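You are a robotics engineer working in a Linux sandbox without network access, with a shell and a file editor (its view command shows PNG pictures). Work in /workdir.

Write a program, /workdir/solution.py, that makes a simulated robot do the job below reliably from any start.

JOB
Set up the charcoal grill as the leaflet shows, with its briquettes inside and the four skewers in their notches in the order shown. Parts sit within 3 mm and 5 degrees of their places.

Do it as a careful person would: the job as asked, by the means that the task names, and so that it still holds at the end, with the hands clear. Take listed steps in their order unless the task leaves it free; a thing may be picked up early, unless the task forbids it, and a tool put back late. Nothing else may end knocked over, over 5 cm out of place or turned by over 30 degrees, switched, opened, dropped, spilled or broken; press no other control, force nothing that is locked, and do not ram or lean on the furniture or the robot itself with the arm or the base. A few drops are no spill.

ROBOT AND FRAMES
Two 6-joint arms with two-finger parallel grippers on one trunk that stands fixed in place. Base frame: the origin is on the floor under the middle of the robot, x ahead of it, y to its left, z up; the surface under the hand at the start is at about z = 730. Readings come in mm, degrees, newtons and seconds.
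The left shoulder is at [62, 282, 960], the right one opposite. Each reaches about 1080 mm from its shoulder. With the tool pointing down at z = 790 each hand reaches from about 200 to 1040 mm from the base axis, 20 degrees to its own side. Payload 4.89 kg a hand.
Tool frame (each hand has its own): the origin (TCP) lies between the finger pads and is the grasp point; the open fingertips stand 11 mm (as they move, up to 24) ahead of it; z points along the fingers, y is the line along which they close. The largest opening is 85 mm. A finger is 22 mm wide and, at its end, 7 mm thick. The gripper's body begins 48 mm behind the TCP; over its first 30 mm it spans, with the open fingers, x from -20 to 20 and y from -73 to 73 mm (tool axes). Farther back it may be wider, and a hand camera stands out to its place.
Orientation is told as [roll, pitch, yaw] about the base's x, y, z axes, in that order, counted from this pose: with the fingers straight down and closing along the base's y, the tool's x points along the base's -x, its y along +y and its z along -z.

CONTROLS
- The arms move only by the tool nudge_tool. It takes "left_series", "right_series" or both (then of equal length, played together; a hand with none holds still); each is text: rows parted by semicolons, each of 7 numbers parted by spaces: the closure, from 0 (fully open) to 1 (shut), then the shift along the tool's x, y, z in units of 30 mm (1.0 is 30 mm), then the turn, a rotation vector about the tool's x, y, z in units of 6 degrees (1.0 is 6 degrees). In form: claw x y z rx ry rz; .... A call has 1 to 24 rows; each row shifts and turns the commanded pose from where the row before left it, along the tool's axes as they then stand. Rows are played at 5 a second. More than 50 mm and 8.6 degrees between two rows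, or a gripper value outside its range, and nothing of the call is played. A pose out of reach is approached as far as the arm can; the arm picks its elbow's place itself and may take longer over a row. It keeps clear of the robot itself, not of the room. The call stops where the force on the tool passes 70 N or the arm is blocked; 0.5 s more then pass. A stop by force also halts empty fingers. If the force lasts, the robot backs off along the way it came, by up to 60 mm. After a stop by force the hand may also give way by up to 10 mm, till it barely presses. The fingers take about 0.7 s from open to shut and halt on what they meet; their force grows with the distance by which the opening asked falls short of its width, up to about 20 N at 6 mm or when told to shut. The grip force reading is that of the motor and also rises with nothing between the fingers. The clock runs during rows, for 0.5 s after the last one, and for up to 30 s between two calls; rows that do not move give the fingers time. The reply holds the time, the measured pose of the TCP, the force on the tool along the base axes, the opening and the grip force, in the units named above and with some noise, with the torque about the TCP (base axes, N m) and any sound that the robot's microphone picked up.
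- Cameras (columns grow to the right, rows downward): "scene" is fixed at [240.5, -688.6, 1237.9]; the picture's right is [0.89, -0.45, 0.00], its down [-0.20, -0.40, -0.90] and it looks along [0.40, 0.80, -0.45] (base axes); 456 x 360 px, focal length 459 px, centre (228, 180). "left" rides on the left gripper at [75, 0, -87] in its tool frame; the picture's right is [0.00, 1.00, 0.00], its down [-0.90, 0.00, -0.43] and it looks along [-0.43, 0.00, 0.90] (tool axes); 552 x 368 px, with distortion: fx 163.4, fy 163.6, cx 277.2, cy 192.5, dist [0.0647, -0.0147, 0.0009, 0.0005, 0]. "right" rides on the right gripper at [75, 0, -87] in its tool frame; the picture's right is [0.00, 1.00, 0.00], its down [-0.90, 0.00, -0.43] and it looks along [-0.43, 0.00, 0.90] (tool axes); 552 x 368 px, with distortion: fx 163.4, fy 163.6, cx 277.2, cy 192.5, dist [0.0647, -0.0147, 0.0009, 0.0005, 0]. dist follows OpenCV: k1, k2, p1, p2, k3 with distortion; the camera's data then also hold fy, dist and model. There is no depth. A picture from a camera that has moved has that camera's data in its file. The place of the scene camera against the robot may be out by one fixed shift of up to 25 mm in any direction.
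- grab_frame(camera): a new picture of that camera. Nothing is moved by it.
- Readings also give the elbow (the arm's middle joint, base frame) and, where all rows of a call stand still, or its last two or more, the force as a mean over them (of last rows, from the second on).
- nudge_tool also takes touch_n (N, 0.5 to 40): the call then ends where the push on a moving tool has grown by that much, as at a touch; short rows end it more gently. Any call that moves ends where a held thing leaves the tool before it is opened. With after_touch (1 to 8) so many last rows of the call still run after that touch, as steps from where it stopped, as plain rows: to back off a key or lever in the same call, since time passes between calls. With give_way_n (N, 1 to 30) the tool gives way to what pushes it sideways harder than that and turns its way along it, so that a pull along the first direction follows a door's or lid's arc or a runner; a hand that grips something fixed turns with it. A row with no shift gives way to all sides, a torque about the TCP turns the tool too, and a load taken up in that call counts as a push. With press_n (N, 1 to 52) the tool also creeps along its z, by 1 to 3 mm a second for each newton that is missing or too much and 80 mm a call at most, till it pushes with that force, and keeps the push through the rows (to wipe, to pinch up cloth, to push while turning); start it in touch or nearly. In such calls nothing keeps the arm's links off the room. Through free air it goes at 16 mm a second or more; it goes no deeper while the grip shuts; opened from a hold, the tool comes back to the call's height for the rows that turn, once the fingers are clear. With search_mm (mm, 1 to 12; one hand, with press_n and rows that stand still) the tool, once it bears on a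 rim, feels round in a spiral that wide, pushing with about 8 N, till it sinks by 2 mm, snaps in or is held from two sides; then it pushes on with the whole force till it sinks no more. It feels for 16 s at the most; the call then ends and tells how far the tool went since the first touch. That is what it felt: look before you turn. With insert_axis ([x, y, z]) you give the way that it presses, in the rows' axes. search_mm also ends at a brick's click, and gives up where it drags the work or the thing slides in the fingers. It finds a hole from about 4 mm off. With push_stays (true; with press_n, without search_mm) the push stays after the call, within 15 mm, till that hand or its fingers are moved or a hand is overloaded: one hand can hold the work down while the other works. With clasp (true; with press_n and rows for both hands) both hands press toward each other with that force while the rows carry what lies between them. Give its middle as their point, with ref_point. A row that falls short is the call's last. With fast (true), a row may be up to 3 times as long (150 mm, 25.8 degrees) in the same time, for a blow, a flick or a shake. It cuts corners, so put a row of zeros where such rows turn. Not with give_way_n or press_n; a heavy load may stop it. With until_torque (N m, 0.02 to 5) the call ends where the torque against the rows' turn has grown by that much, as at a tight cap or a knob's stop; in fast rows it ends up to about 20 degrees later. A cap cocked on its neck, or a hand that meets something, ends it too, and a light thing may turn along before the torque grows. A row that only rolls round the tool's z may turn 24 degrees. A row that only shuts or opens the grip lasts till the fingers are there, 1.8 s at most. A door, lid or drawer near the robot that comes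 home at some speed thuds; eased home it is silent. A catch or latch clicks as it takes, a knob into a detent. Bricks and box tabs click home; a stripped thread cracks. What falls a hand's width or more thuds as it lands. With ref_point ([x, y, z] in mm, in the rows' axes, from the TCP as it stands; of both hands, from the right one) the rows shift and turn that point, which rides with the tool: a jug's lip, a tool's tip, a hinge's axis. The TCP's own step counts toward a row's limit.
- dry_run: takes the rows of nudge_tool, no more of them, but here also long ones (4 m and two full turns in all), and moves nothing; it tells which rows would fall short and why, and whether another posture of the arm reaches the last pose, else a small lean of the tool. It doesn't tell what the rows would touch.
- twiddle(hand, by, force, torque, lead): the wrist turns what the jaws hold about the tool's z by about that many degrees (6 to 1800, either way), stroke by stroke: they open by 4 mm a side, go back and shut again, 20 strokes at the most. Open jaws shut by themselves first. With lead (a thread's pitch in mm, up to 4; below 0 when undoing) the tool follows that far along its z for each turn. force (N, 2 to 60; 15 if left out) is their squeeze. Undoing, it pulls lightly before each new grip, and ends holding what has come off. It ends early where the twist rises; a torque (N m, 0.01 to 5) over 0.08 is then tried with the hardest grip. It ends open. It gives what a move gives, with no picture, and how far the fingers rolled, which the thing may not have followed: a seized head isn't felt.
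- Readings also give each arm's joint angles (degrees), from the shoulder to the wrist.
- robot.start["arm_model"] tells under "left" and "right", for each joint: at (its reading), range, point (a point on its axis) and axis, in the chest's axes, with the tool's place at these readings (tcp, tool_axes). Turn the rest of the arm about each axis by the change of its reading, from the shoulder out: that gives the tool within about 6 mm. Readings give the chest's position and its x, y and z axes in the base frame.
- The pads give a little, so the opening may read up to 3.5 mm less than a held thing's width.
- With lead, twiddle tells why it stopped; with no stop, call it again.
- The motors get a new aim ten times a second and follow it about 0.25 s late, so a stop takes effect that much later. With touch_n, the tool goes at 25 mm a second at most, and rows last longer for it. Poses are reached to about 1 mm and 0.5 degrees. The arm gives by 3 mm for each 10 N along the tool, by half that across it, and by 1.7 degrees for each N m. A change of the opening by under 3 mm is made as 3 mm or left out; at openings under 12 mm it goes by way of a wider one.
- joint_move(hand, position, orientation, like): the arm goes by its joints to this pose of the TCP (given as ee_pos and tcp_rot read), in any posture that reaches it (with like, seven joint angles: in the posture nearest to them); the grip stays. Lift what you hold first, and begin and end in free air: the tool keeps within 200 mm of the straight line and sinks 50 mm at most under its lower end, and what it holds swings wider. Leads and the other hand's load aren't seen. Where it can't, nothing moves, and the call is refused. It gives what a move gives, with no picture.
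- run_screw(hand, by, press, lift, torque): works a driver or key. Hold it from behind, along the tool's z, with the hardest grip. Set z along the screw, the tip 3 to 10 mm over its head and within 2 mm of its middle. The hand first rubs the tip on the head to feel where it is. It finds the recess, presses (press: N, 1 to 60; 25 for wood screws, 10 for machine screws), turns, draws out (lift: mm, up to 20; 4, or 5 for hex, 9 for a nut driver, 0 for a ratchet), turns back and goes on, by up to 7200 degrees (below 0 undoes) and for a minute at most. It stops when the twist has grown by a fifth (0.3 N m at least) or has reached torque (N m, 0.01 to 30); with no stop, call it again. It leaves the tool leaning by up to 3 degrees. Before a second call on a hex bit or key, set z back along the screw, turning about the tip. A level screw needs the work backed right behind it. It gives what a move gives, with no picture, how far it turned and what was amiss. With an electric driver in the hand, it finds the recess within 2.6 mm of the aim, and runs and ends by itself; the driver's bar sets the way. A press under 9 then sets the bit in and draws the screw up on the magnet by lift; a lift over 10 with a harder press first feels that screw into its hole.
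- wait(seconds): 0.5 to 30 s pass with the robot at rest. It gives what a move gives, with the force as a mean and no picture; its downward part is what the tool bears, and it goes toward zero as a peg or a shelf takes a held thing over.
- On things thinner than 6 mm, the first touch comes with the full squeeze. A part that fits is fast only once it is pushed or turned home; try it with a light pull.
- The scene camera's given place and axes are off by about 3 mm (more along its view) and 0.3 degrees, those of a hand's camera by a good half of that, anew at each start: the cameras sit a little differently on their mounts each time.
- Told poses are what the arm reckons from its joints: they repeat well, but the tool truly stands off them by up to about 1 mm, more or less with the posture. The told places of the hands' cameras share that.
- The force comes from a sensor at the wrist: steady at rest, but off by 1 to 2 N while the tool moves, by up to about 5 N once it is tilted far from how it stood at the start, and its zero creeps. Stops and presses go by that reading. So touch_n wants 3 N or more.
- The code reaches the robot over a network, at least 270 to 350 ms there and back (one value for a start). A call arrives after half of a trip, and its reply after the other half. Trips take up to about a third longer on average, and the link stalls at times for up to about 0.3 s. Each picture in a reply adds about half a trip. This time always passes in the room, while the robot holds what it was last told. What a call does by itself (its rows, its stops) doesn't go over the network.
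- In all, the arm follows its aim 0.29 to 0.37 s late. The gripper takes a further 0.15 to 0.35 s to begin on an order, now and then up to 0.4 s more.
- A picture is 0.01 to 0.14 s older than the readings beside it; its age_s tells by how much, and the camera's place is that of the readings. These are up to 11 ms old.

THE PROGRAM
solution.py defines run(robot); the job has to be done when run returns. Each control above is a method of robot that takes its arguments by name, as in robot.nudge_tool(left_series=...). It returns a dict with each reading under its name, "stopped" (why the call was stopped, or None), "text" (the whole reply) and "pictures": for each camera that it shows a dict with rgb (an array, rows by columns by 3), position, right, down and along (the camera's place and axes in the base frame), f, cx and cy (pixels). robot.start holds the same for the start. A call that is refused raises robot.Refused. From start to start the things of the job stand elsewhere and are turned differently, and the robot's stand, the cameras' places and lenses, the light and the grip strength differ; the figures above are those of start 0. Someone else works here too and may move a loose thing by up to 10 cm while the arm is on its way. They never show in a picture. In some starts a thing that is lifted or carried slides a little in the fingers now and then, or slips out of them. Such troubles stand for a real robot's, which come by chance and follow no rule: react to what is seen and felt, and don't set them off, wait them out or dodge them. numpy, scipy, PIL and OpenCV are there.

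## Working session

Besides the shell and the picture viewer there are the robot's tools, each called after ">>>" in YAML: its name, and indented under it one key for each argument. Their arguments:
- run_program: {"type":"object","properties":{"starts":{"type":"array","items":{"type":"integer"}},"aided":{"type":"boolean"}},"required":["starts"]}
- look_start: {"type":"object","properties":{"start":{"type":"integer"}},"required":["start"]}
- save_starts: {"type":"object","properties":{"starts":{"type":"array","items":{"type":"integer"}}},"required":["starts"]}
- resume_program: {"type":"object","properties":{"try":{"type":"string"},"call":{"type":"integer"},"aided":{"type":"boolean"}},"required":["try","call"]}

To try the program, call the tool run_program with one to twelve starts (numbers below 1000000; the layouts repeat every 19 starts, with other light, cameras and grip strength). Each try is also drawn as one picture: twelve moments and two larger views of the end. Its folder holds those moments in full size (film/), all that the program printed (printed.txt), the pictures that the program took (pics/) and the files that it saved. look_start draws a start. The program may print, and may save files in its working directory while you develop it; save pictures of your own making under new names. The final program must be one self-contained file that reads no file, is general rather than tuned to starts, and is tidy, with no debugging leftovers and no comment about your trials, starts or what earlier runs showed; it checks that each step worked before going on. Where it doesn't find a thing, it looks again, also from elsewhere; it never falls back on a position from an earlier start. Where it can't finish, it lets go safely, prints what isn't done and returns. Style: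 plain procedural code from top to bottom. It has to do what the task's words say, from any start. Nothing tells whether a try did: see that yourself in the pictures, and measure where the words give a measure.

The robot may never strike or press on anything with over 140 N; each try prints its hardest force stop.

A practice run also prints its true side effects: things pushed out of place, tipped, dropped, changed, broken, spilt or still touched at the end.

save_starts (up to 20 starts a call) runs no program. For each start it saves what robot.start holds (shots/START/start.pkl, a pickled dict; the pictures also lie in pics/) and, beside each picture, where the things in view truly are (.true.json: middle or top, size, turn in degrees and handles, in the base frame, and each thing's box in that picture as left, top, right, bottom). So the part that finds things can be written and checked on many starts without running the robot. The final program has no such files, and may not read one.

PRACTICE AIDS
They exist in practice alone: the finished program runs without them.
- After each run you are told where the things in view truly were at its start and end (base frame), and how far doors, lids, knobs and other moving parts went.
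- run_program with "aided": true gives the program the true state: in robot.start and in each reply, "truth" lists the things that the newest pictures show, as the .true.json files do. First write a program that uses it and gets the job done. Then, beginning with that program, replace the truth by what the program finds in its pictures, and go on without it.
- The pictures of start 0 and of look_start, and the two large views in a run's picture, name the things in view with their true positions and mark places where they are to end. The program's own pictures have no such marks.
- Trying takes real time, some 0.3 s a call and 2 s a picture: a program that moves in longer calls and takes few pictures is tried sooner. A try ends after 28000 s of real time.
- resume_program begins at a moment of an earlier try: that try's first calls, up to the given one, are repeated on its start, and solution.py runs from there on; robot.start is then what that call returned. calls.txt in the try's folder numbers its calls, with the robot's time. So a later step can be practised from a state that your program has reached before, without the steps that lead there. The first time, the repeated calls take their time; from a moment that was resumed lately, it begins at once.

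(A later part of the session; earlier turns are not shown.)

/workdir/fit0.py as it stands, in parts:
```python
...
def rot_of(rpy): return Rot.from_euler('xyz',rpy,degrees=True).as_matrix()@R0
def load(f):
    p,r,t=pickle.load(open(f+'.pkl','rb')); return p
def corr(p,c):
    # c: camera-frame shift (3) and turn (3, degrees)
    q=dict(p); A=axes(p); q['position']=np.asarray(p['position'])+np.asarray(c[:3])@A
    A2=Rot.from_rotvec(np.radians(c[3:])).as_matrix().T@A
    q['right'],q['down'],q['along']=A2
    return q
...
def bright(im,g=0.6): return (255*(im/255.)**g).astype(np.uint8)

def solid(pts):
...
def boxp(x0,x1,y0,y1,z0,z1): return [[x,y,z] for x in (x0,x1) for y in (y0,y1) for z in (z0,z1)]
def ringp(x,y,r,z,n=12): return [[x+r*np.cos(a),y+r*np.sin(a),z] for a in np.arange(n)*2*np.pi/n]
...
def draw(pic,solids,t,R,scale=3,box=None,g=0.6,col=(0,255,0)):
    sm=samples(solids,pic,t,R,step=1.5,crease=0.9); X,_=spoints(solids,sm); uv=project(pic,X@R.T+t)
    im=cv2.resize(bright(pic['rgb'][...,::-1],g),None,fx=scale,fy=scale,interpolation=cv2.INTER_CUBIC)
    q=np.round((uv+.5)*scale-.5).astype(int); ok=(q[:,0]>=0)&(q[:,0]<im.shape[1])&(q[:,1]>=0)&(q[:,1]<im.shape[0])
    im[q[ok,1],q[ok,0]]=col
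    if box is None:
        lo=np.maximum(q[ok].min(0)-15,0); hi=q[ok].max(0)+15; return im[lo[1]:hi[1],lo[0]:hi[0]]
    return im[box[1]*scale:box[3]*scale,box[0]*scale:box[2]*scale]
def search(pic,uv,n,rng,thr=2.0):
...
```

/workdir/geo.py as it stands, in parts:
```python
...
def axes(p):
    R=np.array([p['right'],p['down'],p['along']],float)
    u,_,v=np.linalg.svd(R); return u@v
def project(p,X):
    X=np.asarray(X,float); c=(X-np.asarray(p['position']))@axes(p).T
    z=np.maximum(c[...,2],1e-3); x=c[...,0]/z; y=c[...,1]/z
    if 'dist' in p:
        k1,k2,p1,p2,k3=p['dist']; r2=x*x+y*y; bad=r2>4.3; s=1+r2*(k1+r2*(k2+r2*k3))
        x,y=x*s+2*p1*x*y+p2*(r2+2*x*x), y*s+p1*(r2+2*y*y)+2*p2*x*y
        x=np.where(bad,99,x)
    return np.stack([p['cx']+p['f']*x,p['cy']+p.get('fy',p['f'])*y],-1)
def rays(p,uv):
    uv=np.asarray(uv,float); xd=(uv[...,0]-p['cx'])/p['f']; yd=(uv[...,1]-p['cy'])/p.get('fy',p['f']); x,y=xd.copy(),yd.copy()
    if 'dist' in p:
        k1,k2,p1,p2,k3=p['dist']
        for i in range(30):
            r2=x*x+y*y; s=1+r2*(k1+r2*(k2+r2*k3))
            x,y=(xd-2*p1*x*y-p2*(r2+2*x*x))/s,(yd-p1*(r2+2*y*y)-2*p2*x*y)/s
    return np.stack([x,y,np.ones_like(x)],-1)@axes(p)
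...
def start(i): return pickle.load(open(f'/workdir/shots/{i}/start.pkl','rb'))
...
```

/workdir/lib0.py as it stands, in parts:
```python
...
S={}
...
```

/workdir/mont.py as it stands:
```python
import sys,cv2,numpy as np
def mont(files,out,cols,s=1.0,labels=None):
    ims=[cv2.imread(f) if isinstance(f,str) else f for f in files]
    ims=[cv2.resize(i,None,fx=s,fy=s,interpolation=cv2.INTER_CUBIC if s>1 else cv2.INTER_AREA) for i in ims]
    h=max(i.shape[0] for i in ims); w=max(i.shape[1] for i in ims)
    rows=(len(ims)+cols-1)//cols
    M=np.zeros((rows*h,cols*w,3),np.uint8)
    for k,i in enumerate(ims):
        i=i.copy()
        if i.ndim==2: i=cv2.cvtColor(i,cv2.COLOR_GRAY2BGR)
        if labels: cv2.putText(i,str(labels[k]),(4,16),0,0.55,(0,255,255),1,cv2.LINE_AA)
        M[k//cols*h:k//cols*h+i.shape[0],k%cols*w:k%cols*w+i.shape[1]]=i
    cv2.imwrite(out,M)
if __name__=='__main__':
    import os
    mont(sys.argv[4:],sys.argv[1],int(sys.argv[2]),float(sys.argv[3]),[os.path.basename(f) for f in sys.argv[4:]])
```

View /workdir/tmp/a.png

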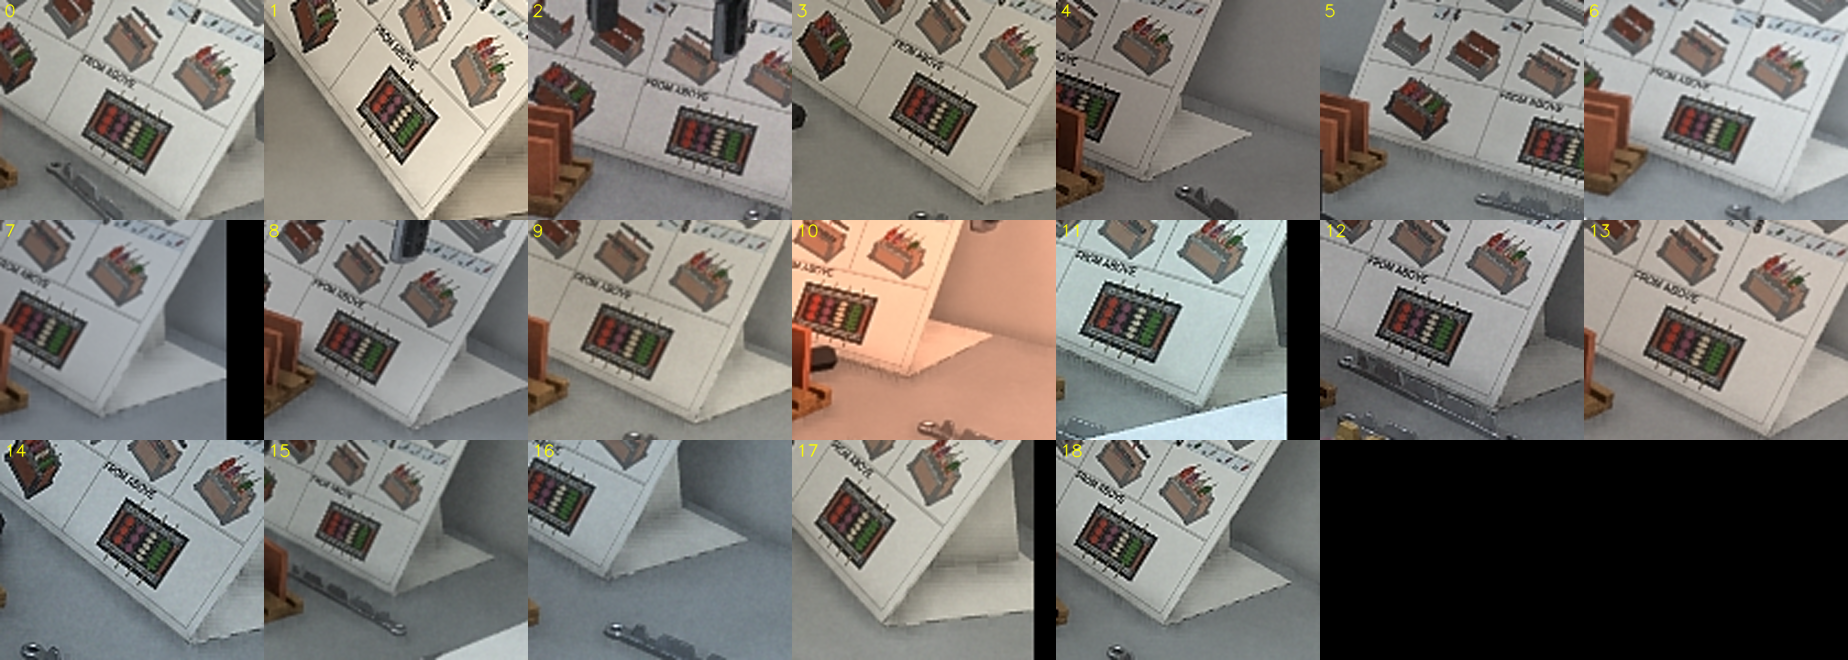

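```bash
cd /workdir; cat > t.py <<'E'
from fit0 import *
np.set_printoptions(precision=1,suppress=True)
def top(p,z,xs,ys):
    X=np.stack([*np.meshgrid(xs,ys,indexing='ij'),np.full((len(xs),len(ys)),z)],-1)
    uv=project(p,X).astype(np.float32)
    ok=(uv[...,0]>2)&(uv[...,0]<549)&(uv[...,1]>2)&(uv[...,1]<205)
    im=cv2.remap(np.log(p['rgb']+8.).astype(np.float32),uv[...,0],uv[...,1],cv2.INTER_LINEAR); im[~ok]=np.nan
    return im
import warnings; warnings.simplefilter('ignore')
for i in range(19):
    s=start(i); P=[s['pictures'][c] for c in('left','right')]
    xs=np.arange(200,600,2.); ys=np.arange(-150,550,6.)
    g=np.concatenate([(lambda a:a[4:]-a[:-4])(top(p,730,xs,ys)) for p in P],1)
    sc=np.nanmedian(np.linalg.norm(g,axis=2),1); sc[np.isfinite(g[...,0]).sum(1)<40]=0
    k=np.nanargmax(sc); front=xs[k+2]; s2=sc.copy(); s2[max(k-6,0):k+7]=0
    a=(front,sc[k],np.nanmax(s2),xs[np.nanargmax(s2)+2])
    xs=np.arange(front+10,front+450,4.); ys=np.arange(520,900,2.)
    t=top(P[0],730,xs,ys); g=t[:,6:]-t[:,:-6]
    sc=np.linalg.norm(np.nanmedian(g,0),axis=1); sc[np.isfinite(g[...,0]).sum(0)<25]=0
    k=np.nanargmax(sc); s2=sc.copy(); s2[max(k-10,0):k+11]=0
    print(i,np.round(a,2).tolist(),np.round([ys[k+3],sc[k],np.nanmax(s2),ys[np.nanargmax(s2)+3]],2).tolist())
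def hand(w):
    y=w/2; tip=np.sqrt(57.5**2-(y-5.7)**2)-33; S=[]
    a=np.arctan2(tip+33,y-5.7)-np.arctan2(44,37)-0.119
    ky,kz=30.6+31.7*np.cos(a),-83.5+31.7*np.sin(a)
    for s in(-1,1):
        m=np.array([1,s,1])
        S.append(np.array(boxp(-11,11,y,y+7.5,tip-38,tip))*m)
        S.append(np.array(boxp(-13.5,13.5,y+1,y+14,tip-38,tip-37)+boxp(-13.5,13.5,y+1,y+32,tip-57,tip-45))*m)
        S.append(np.array(boxp(-19.5,19.5,y+1,y+14,tip-50,tip-39)+boxp(-19.5,19.5,7,20,-83,-72))*m)
        S.append(np.array(boxp(-13.5,13.5,y+19,y+32,tip-57,tip-45)+boxp(-13.5,13.5,ky-7,ky+8,kz-7,kz+7))*m)
    S.append(ringp(0,0,38,-140,12)+ringp(0,0,38,-85,12)+boxp(-30,30,-20,20,-64,-64))
    return [solid(p) for p in S]
p,r,_=pickle.load(open('runs/004_start11/l0.pkl','rb'))
cv2.imwrite('tmp/a.png',draw(corr(p,[1.25,-.1,-1.3,-.05,.2,-.1]),hand(85.2),np.array(r['left_ee_pos']),rot_of(r['left_tcp_rot']),scale=3,box=(0,190,552,368),g=.5))
E
python3 t.py
```

```text
0 [378.0, 0.32, 0.19, 544.0] [598.0, 0.58, 0.11, 576.0]
1 [330.0, 0.84, 0.2, 486.0] [600.0, 0.74, 0.1, 578.0]
2 [376.0, 0.43, 0.31, 498.0] [650.0, 0.94, 0.1, 628.0]
3 [528.0, 0.21, 0.19, 592.0] [644.0, 0.78, 0.13, 622.0]
4 [384.0, 0.27, 0.19, 484.0] [600.0, 0.73, 0.1, 578.0]
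5 [430.0, 0.45, 0.26, 558.0] [594.0, 0.48, 0.07, 560.0]
6 [480.0, 0.3, 0.2, 396.0] [646.0, 0.57, 0.08, 624.0]
7 [428.0, 0.25, 0.13, 594.0] [594.0, 0.42, 0.1, 572.0]
8 [444.0, 0.47, 0.37, 470.0] [596.0, 0.71, 0.11, 574.0]
9 [330.0, 0.38, 0.24, 586.0] [650.0, 0.41, 0.09, 628.0]
10 [430.0, 0.42, 0.35, 550.0] [592.0, 0.37, 0.1, 570.0]
11 [330.0, 0.73, 0.26, 558.0] [648.0, 0.52, 0.11, 626.0]
12 [454.0, 0.5, 0.27, 332.0] [700.0, 0.5, 0.2, 542.0]
13 [550.0, 0.22, 0.22, 430.0] [594.0, 0.42, 0.16, 526.0]
14 [428.0, 0.33, 0.24, 454.0] [646.0, 0.5, 0.1, 624.0]
15 [430.0, 0.67, 0.47, 520.0] [800.0, 0.57, 0.12, 778.0]
16 [480.0, 0.36, 0.19, 594.0] [594.0, 0.42, 0.11, 572.0]
17 [480.0, 0.56, 0.11, 368.0] [598.0, 0.45, 0.11, 576.0]
18 [480.0, 0.41, 0.17, 570.0] [698.0, 0.57, 0.13, 676.0]
```

View /workdir/tmp/a.png

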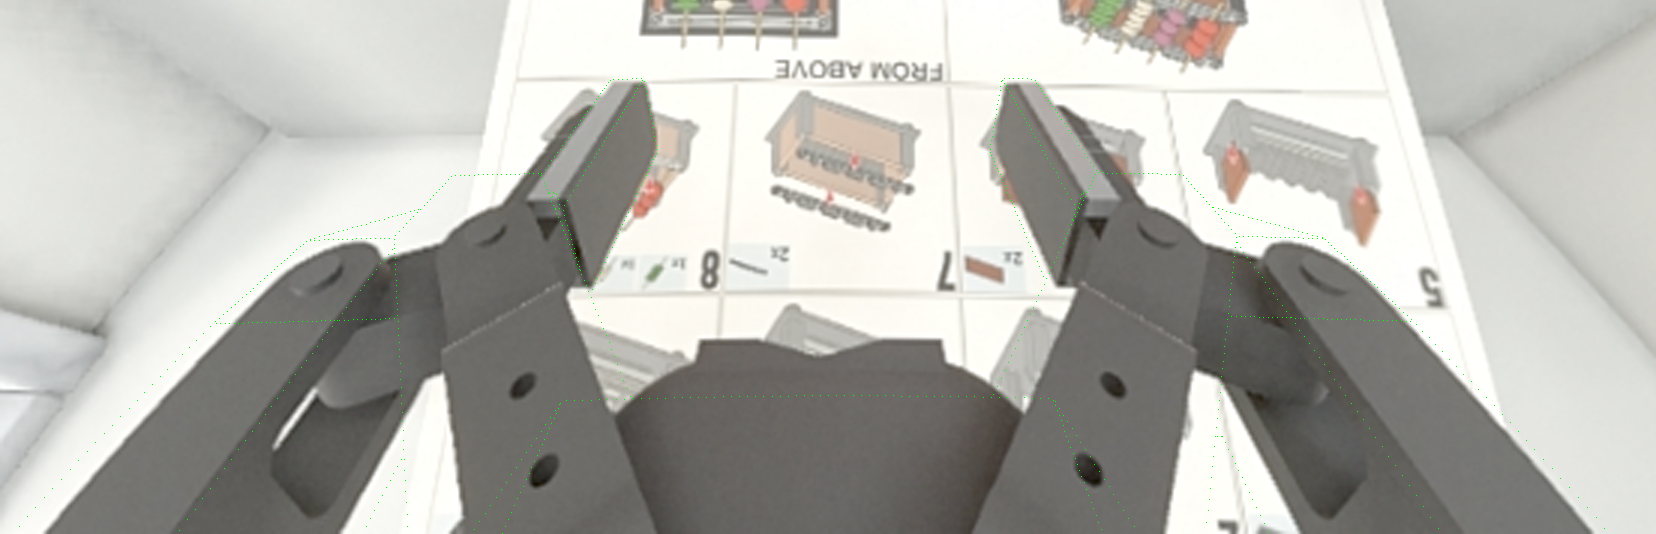

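```bash
cd /workdir; cat > t.py <<'E'
from fit0 import *
np.set_printoptions(precision=2,suppress=True,linewidth=150)
ims=[]
for i in range(8):
    s=start(i)
    for h in ('left','right'):
        p=s['pictures'][h]; R=rot_of(s[h+'_tcp_rot']); A=np.array(s['arm_model'][h]['tool_axes']).T
        print(i,h,R.T@(p['position']-s[h+'_ee_pos']),(axes(p)@R)[[0,0,2],[0,2,0]]*57.3,p['f'],p['fy'],p['cx'],p['cy'],p['dist'][:2].tolist(),s[h+'_grip_width'])
        ims.append(bright(p['rgb'][205:320,165:390,::-1],.5))
mont(ims[:12],'tmp/a.png',4,2)
E
python3 t.py
```

```text
0 left [ 74.7   0.1 -86.3] [  0.04  -0.1  -24.52] 163.4 163.6 277.2 192.5 [0.0647, -0.0147] 85.3
0 right [ 75.7    0.27 -87.5 ] [  0.07  -0.1  -24.52] 163.4 163.6 277.2 192.5 [0.0647, -0.0147] 85.3
1 left [ 75.8    0.15 -86.7 ] [ -0.05  -0.04 -24.73] 163.4 163.6 277.2 192.5 [0.0647, -0.0147] 85.1
1 right [ 74.65  -0.18 -87.53] [ -0.    -0.1  -24.66] 163.4 163.6 277.2 192.5 [0.0647, -0.0147] 85.1
2 left [ 74.5   0.1 -86.3] [ -0.1   -0.01 -24.67] 163.4 163.6 277.2 192.5 [0.0647, -0.0147] 85.3
2 right [ 75.2   0.2 -87.8] [ -0.09  -0.01 -24.68] 163.4 163.6 277.2 192.5 [0.0647, -0.0147] 85.3
3 left [ 75.45  -0.14 -86.63] [ -0.08   0.02 -24.56] 163.4 163.6 277.2 192.5 [0.0647, -0.0147] 85.1
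3 right [ 74.75  -0.03 -87.73] [ -0.01  -0.04 -24.58] 163.4 163.6 277.2 192.5 [0.0647, -0.0147] 85.1
4 left [ 74.7   0.  -86.3] [  0.08  -0.01 -24.7 ] 163.4 163.6 277.2 192.5 [0.0647, -0.0147] 85.2
4 right [ 75.1   0.5 -87.4] [  0.09   0.03 -24.65] 163.4 163.6 277.2 192.5 [0.0647, -0.0147] 85.2
5 left [ 74.65  -0.07 -86.93] [ -0.05   0.08 -24.65] 163.4 163.6 277.2 192.5 [0.0647, -0.0147] 85.2
5 right [ 75.35   0.3  -87.63] [ -0.1    0.12 -24.66] 163.4 163.6 277.2 192.5 [0.0647, -0.0147] 85.2
6 left [ 74.4   0.  -86.8] [ -0.06   0.09 -24.62] 163.4 163.6 277.2 192.5 [0.0647, -0.0147] 85.2
6 right [ 75.35   0.3  -87.53] [ -0.06   0.05 -24.64] 163.4 163.6 277.2 192.5 [0.0647, -0.0147] 85.2
7 left [ 74.7   -0.13 -86.3 ] [  0.01  -0.01 -24.68] 163.4 163.6 277.2 192.5 [0.0647, -0.0147] 85.1
7 right [ 75.3    0.15 -87.5 ] [ -0.05  -0.03 -24.66] 163.4 163.6 277.2 192.5 [0.0647, -0.0147] 85.1
```

View /workdir/tmp/a.png

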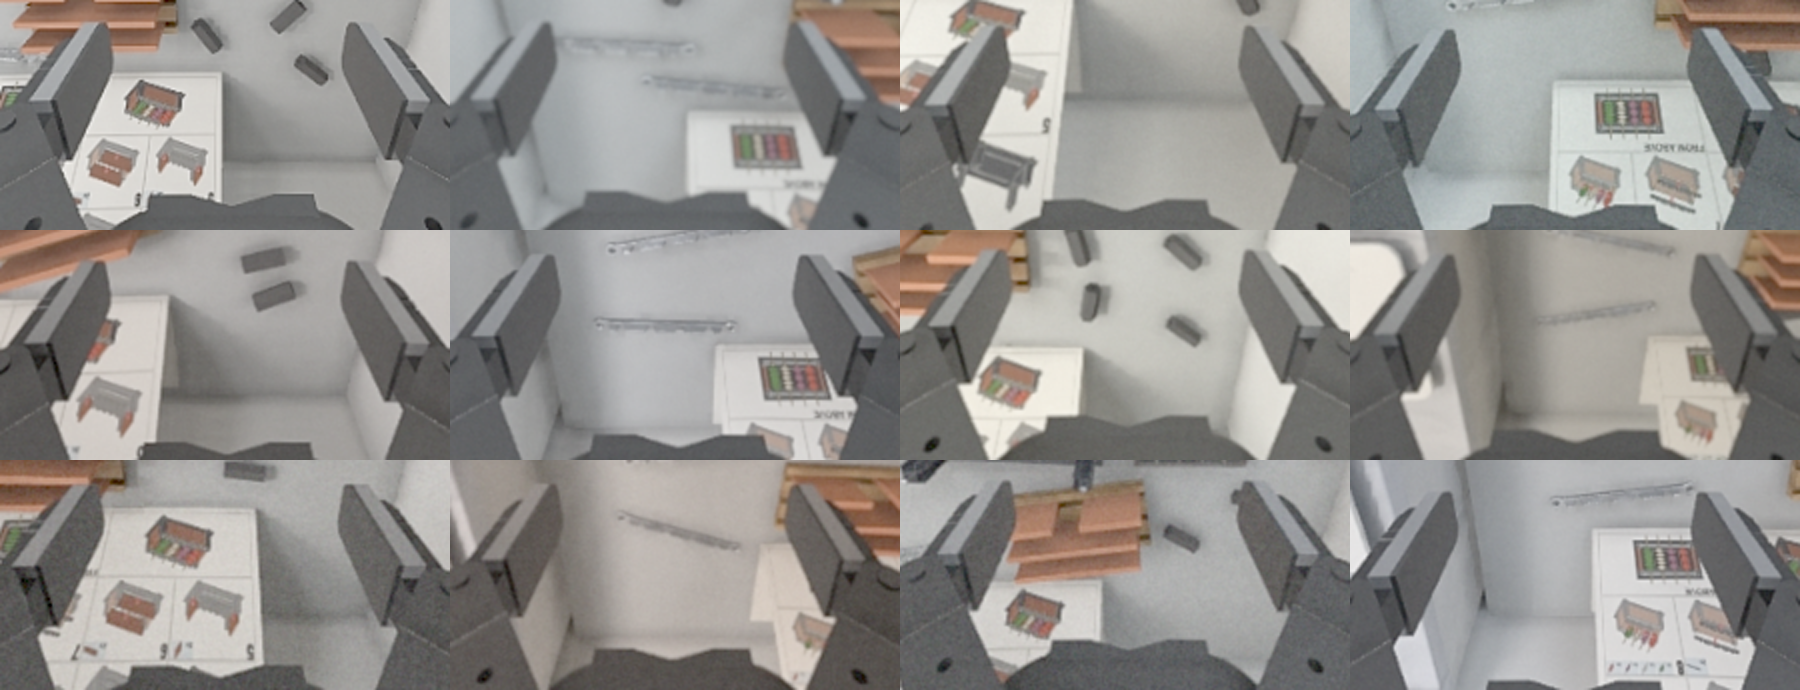

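```bash
cd /workdir; cat > t.py <<'E'
from fit0 import *
np.set_printoptions(precision=2,suppress=True,linewidth=150)
R='runs/004_start11/'
st=[]
for k in ['b0','b2','b4','b6','b8','b9','p0','s0','g0','g3','n0','n1','n2','r0','r3','r7','l0']:
    p,r,_=pickle.load(open(R+k+'.pkl','rb')); A=rot_of(r['left_tcp_rot'])
    print(k,A.T@(p['position']-r['left_ee_pos']),(axes(p)@A)[[0,0,2],[0,2,0]]*57.3); st.append(p['rgb'])
m=np.median(st,0).astype(np.uint8)
im=cv2.resize(bright(m[205:368,100:290,::-1],.6),None,fx=7,fy=7,interpolation=cv2.INTER_CUBIC)
for u in range(100,290,10):
    cv2.putText(im,str(u),(int((u-100+.5)*7)-10,10),0,.4,(0,0,255))
    for v in range(210,368,10): cv2.circle(im,(int((u-100+.5)*7),int((v-205+.5)*7)),1,(0,0,255),-1)
for v in range(210,368,10): cv2.putText(im,str(v),(0,int((v-205+.5)*7)),0,.4,(0,0,255))
cv2.imwrite('tmp/a.png',im)
E
python3 t.py
```

```text
b0 [ 74.75  -0.46 -86.43] [ -0.04   0.08 -24.63]
b2 [ 75.53  -0.2  -86.53] [ -0.05  -0.03 -24.61]
b4 [ 75.29   0.66 -86.63] [ -0.09  -0.02 -24.71]
b6 [ 74.31   0.09 -86.66] [ -0.03   0.04 -24.68]
b8 [ 74.32   0.43 -86.83] [ -0.02  -0.07 -24.71]
b9 [ 75.15   0.21 -86.49] [ -0.02  -0.07 -24.64]
p0 [ 75.79   0.05 -86.4 ] [ -0.08  -0.02 -24.58]
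s0 [ 75.86   0.41 -86.69] [ -0.03  -0.03 -24.58]
g0 [ 75.65   0.52 -86.37] [ -0.07  -0.02 -24.66]
g3 [ 74.6    0.38 -86.3 ] [ -0.06  -0.04 -24.68]
n0 [ 75.71   0.08 -86.37] [ -0.01   0.   -24.59]
n1 [ 74.97   0.71 -86.37] [ -0.05  -0.12 -24.69]
n2 [ 75.4    0.58 -86.66] [ -0.    -0.12 -24.66]
r0 [ 75.34   0.58 -86.26] [ -0.09  -0.12 -24.61]
r3 [ 75.36   0.38 -86.66] [ -0.08  -0.13 -24.59]
r7 [ 75.59   0.74 -86.47] [ -0.08  -0.05 -24.64]
l0 [ 75.99   0.6  -86.82] [ -0.05  -0.06 -24.63]
```

View /workdir/tmp/a.png

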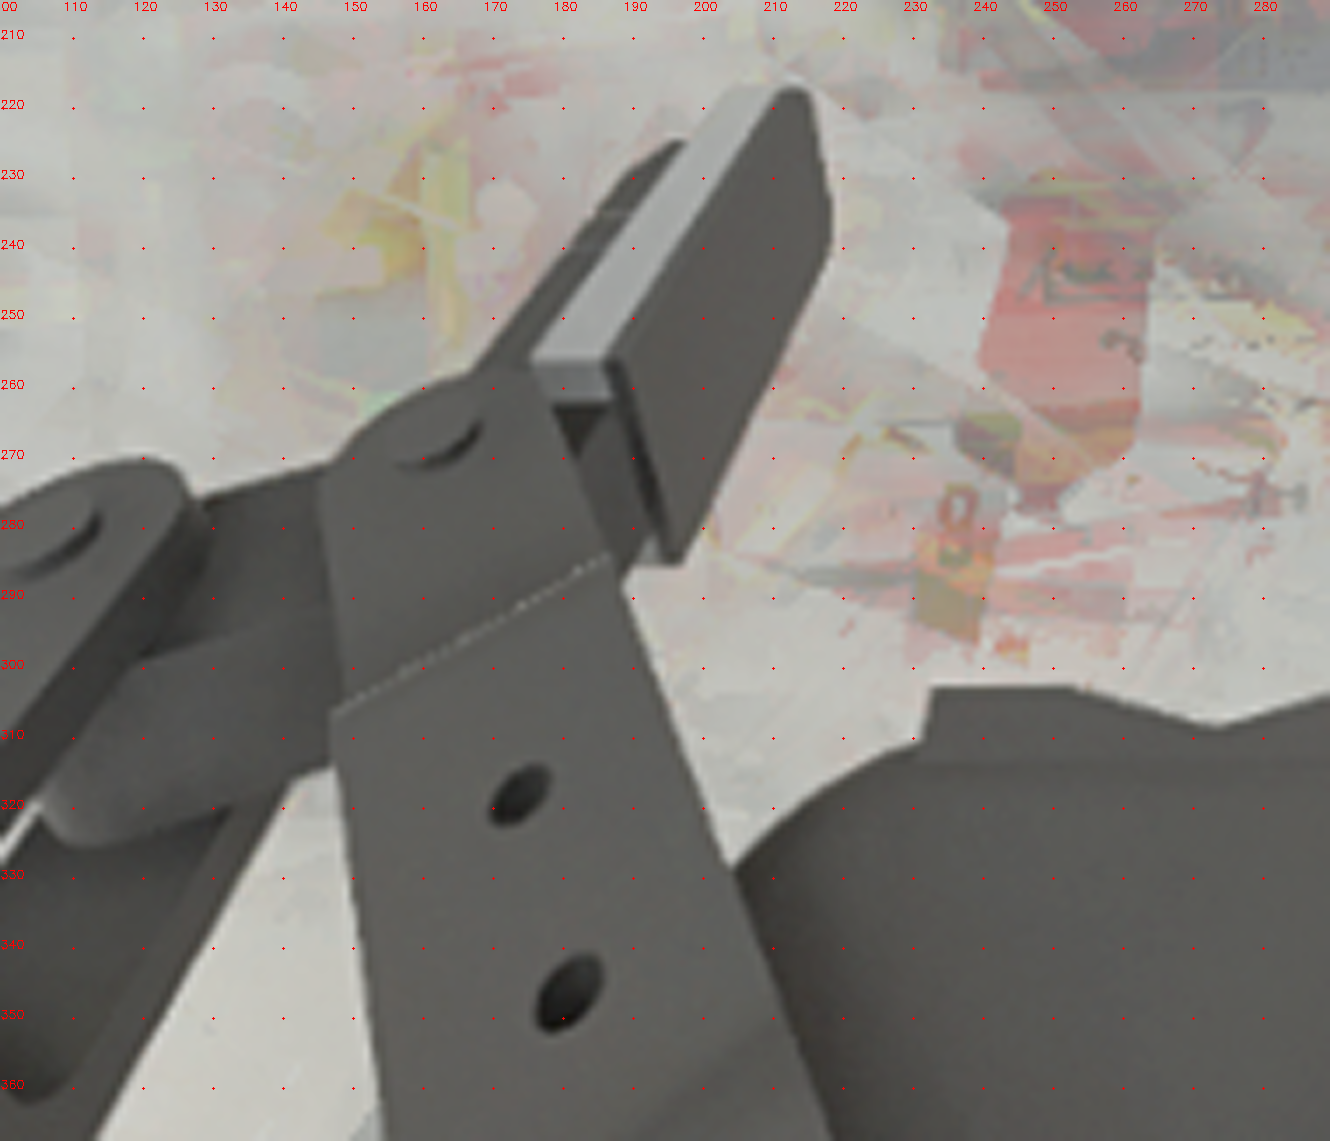

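```bash
cd /workdir; cat > m_grip.py <<'E'
from fit0 import *
np.set_printoptions(precision=2,suppress=True,linewidth=150)
# hand frame: x ahead, z up, camera at (-75,0,87)
a=np.radians(25.35)
NOM=dict(position=np.array([-75,0,87.]),right=np.array([0,1,0.]),down=np.array([np.cos(a),0,np.sin(a)]),along=np.array([np.sin(a),0,-np.cos(a)]),f=163.4,fy=163.6,cx=277.2,cy=192.5,dist=[0.0647,-0.0147,0.0009,0.0005,0])
ref=corr(NOM,[1.25,-.1,-1.3,-.05,.2,-.1])
segs=[((209,220),(187.5,253.5),-11),((216.5,245),(198.3,282),11),((177,256),(185,256),-11),((190,291.5),(203,325),-19.5),((235,303),(251,303),-15),((256,303.7),(270,307.7),-15),((232.6,304.5),(231.7,309),-15),((100,277.5),(85,292),-13.5),((228,311.3),(218,316),-36),((216,317.5),(206,326.5),-34)]
segs[7]=((98,279),(30,351),-13.5)
def back(uv,x):
    d=rays(ref,np.array(uv,float)); return ref['position']+d*(x-ref['position'][0])/d[0]
W=np.array([[back(p,x),back(q,x)] for p,q,x in segs])
W=W[:8]
def pts(W,n=8):
    u=(np.arange(n)+.5)/n; P=W[:,:1]+u[None,:,None]*(W[:,1:]-W[:,:1]); D=np.repeat((W[:,1]-W[:,0])[:,None],n,1)
    P=P.reshape(-1,3); D=D.reshape(-1,3); D/=np.linalg.norm(D,axis=1)[:,None]
    return np.vstack([P,P*[1,-1,1]]),np.vstack([D,D*[1,-1,1]])
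def meas(p,c,W,rng):
    q=corr(p,c); P,D=pts(W); uv=project(q,P); t=project(q,P+.1*D)-uv; t/=np.linalg.norm(t,axis=1)[:,None]; n=np.stack([t[:,1],-t[:,0]],1)
    off,g=search(p,uv,n,rng); return uv+off[:,None]*n,n,(g>3)*1.,off
def fitcam(p,c,W,rngs):
    for rng in rngs:
        uv,n,w,_=meas(p,c,W,rng); P,_=pts(W)
        f=lambda c:np.r_[((project(corr(p,c),P)-uv)*n).sum(1)*w,c/np.array([2,2,2,.15,.15,.15])*.5]
        c=least_squares(f,c,loss='cauchy',f_scale=max(.4,rng/4)).x
    return c
pics=[]
for i in range(19):
    for h in('left','right'): pics.append(dict(NOM,rgb=start(i)['pictures'][h]['rgb']))
cs=[fitcam(p,np.zeros(6),W,(9,7,5,3)) for p in pics]
for it in range(4):
    M=[meas(p,c,W,3 if it<2 else 1.5) for p,c in zip(pics,cs)]
    W0=W.copy(); c0=np.array(cs)
    def f(x):
        Wx=W0+x[:W0.size].reshape(W0.shape); P,_=pts(Wx); C=x[W0.size:].reshape(-1,6)
        r=[((project(corr(p,c),P)-uv)*n).sum(1)*w for p,c,(uv,n,w,_) in zip(pics,C,M)]
        d=Wx-W0; sg=np.full(W0.shape,3.); sg[:4,:,0]=.02; sg[7,:,0]=.02
        return np.r_[np.concatenate(r),(C/np.array([2,2,2,.15,.15,.15])*.5).ravel(),(d/sg).ravel()*.3,(d[4:7,:,0]-d[4,0,0]).ravel()*20,C.mean(0)*np.array([20,20,20,200,200,200])]
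    x=least_squares(f,np.r_[np.zeros(W0.size),c0.ravel()],loss='cauchy',f_scale=.5,max_nfev=6).x
    W=W0+x[:W0.size].reshape(W0.shape); cs=list(x[W0.size:].reshape(-1,6))
    cs=[fitcam(p,c,W,(4,2,1.5)) for p,c in zip(pics,cs)]
print(W.reshape(-1,6)); C=np.array(cs); print(C.mean(0),C.std(0)); print(C[[0,1,22,23]])
O=np.array([meas(p,c,W,2)[3] for p,c in zip(pics,cs)])
print(np.median(np.abs(O),1)); print(np.median(O.reshape(38,2,-1,8),axis=(0,3))); print(np.median(O.reshape(38,2,-1,8),axis=3).std(0))
pickle.dump((W,C),open('grip.pkl','wb'))
E
time python3 m_grip.py
```

```text
[[-11.   -44.49  -4.22 -11.   -44.44  24.82]
 [ 11.05 -43.1   -4.03  10.97 -43.02  24.76]
 [-11.05 -48.26  25.43 -11.01 -43.94  25.11]
 [-19.5  -30.11  47.9  -19.49 -22.33  56.98]
 [-11.93 -14.26  48.61 -11.92  -8.47  48.63]
 [-11.93  -5.75  49.15 -11.93  -0.6   50.55]
 [-11.93 -12.28  56.77 -11.93 -15.78  52.68]
 [-13.48 -73.15  36.81 -13.67 -69.82  61.77]]
[ 0.5  -0.28  0.   -0.01  0.04  0.02] [1.35 0.98 1.74 0.11 0.53 0.21]
[[-1.3   0.54  0.07 -0.06  0.18 -0.  ]
 [ 1.46  0.33 -0.88 -0.13  0.08 -0.07]
 [ 1.31 -0.31 -0.86 -0.    0.14 -0.  ]
 [ 0.13  0.77  0.51  0.07  0.06 -0.18]]
[0.1  0.15 0.09 0.14 0.11 0.13 0.11 0.12 0.14 0.1  0.48 0.12 0.07 0.13 0.12 0.1  0.17 0.15 0.11 0.1  0.11 0.16 0.08 0.13 0.12 0.22 0.1  0.17 0.12
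 0.08 0.14 0.16 0.11 0.13 0.11 0.12 0.18 0.15]
[[-0.07 -0.08  0.05  0.02  0.02 -0.02  0.05  0.07]
 [-0.05 -0.11  0.04  0.02  0.04 -0.02 -0.02  0.08]]
[[0.11 0.16 0.12 0.13 0.13 0.23 0.52 0.08]
 [0.17 0.13 0.1  0.09 0.2  0.1  0.49 0.12]]
real	0m19.655s
user	0m23.657s
sys	0m0.536s
```

```bash
cd /workdir; ls; ls runs; cat lib0.py; cat geo.py
```

```text
base11.pkl
base11b.pkl
fit0.py
geo.py
grip.pkl
lib0.py
m_base.py
m_grip.py
mont.py
pics
runs
shots
solution.py
start0
t.py
tmp
up.py
002_start1
003_start0
004_start11
import numpy as np, cv2, pickle
from scipy.spatial.transform import Rotation as Rot
R0=np.diag([-1.,1.,-1.])
def rot_of(rpy): return Rot.from_euler('xyz',rpy,degrees=True).as_matrix()@R0
S={}
def note(r):
    S['r']=r
    return r
def pose(h):
    r=S['r']; return np.array(r[h+'_ee_pos'],float), rot_of(r[h+'_tcp_rot'])
def rows_to(p0,R0_,p1,R1,claw,step=40,ang=8):
    rv=Rot.from_matrix(R0_.T@R1).as_rotvec()
    n=int(max(1,np.ceil(np.linalg.norm(p1-p0)/step),np.ceil(np.degrees(np.linalg.norm(rv))/ang)))
    rows=[];R=R0_
    for i in range(n):
        d=R.T@(p1-p0)/n/30
        rows.append([claw,*d,*(np.degrees(rv)/n/6)])
        R=R@Rot.from_rotvec(rv/n).as_matrix()
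    return rows
def txt(rows): return '; '.join(' '.join('%.5f'%v for v in r) for r in rows)
def show(h,tag=''):
    r=S['r']; print(tag,h,r[h+'_ee_pos'],r[h+'_tcp_rot'],'F',r[h+'_force'],'T',r[h+'_ft_torque'],'w',r[h+'_grip_width'],r[h+'_grasp_force'],'t',r['time_s'],r['stopped'])
def move(robot,h,p,rpy,claw=0,step=40,still=2,**kw):
    p0,Ra=S.get(h) or pose(h)
    rows=rows_to(p0,Ra,np.array(p,float),rot_of(rpy),claw,step)+[[claw,0,0,0,0,0,0]]*still
    S[h]=(np.array(p,float),rot_of(rpy))
    for i in range(0,len(rows),24):
        r=note(robot.nudge_tool(**{h+'_series':txt(rows[i:i+24])},**kw))
        if r['stopped']: S[h]=None; break
    show(h,'move %s %s ->'%(np.round(p,1),np.round(rpy,1)))
    return r
def snap(robot,h,name):
    r=robot.grab_frame(camera=h)
    pic=r['pictures'][h]
    pickle.dump((pic,{k:v for k,v in S['r'].items() if k!='pictures'},r.get('truth')),open(name+'.pkl','wb'))
    cv2.imwrite(name+'.png',pic['rgb'][...,::-1])
    return r
def cam_to(robot,h,c,rpy,claw=0):
    R=rot_of(rpy)
    return move(robot,h,np.array(c)-R@np.array([75,0,-87]),rpy,claw)
import numpy as np, cv2, pickle, json
from mont import mont
def axes(p):
    R=np.array([p['right'],p['down'],p['along']],float)
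    u,_,v=np.linalg.svd(R); return u@v
def project(p,X):
    X=np.asarray(X,float); c=(X-np.asarray(p['position']))@axes(p).T
    z=np.maximum(c[...,2],1e-3); x=c[...,0]/z; y=c[...,1]/z
    if 'dist' in p:
        k1,k2,p1,p2,k3=p['dist']; r2=x*x+y*y; bad=r2>4.3; s=1+r2*(k1+r2*(k2+r2*k3))
        x,y=x*s+2*p1*x*y+p2*(r2+2*x*x), y*s+p1*(r2+2*y*y)+2*p2*x*y
        x=np.where(bad,99,x)
    return np.stack([p['cx']+p['f']*x,p['cy']+p.get('fy',p['f'])*y],-1)
def rays(p,uv):
    uv=np.asarray(uv,float); xd=(uv[...,0]-p['cx'])/p['f']; yd=(uv[...,1]-p['cy'])/p.get('fy',p['f']); x,y=xd.copy(),yd.copy()
    if 'dist' in p:
        k1,k2,p1,p2,k3=p['dist']
        for i in range(30):
            r2=x*x+y*y; s=1+r2*(k1+r2*(k2+r2*k3))
            x,y=(xd-2*p1*x*y-p2*(r2+2*x*x))/s,(yd-p1*(r2+2*y*y)-2*p2*x*y)/s
    return np.stack([x,y,np.ones_like(x)],-1)@axes(p)
def onz(p,uv,z):
    d=rays(p,uv); o=np.asarray(p['position']); return o+d*((z-o[2])/d[...,2])[...,None]
def ortho(p,z,x0,x1,y0,y1,s=1.0):
    # picture up = +x, left = +y
    xs=np.arange(x1,x0,-s); ys=np.arange(y1,y0,-s)
    X=np.stack([*np.meshgrid(xs,ys,indexing='ij'),np.full((len(xs),len(ys)),z)],-1)
    uv=project(p,X).astype(np.float32)
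    return cv2.remap(p['rgb'][...,::-1].copy(),uv[...,0],uv[...,1],cv2.INTER_CUBIC)
def plane(p,o,ex,ey,a0,a1,b0,b1,s):
    a=np.arange(a0,a1,s); b=np.arange(b1,b0,-s)
    A,B=np.meshgrid(a,b); X=np.asarray(o,float)+A[...,None]*np.asarray(ex)+B[...,None]*np.asarray(ey)
    uv=project(p,X).astype(np.float32)
    return cv2.remap(p['rgb'][...,::-1].copy(),uv[...,0],uv[...,1],cv2.INTER_CUBIC)
def grid(im,a0,a1,b0,b1,s,step,col=(0,255,255)):
    im=im.copy()
    for a in np.arange(np.ceil(a0/step)*step,a1,step):
        u=int(round((a-a0)/s)); cv2.line(im,(u,0),(u,8),col,1); cv2.putText(im,'%g'%a,(u-10,20),0,0.35,col,1,cv2.LINE_AA)
        for b in np.arange(np.ceil(b0/step)*step,b1,step):
            cv2.circle(im,(u,int(round((b1-b)/s))),1,col,-1)
    for b in np.arange(np.ceil(b0/step)*step,b1,step):
        v=int(round((b1-b)/s)); cv2.putText(im,'%g'%b,(0,v+4),0,0.35,col,1,cv2.LINE_AA)
    return im
def start(i): return pickle.load(open(f'/workdir/shots/{i}/start.pkl','rb'))
def truth(i):
    T={}
    for c in ['scene','left','right']:
        for t in json.load(open(f'/workdir/shots/{i}/pics/000_{c}.true.json'))['things']:
            T[(t['name'],tuple(t['centre']))]=t
    return list(T.values())
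def tri(obs):
    A=np.zeros((3,3));b=np.zeros(3)
    for p,uv in obs:
        d=rays(p,uv); d/=np.linalg.norm(d); M=np.eye(3)-np.outer(d,d); A+=M; b+=M@np.asarray(p['position'])
    X=np.linalg.solve(A,b)
    return X,[np.round(project(p,X)-uv,2) for p,uv in obs]
```

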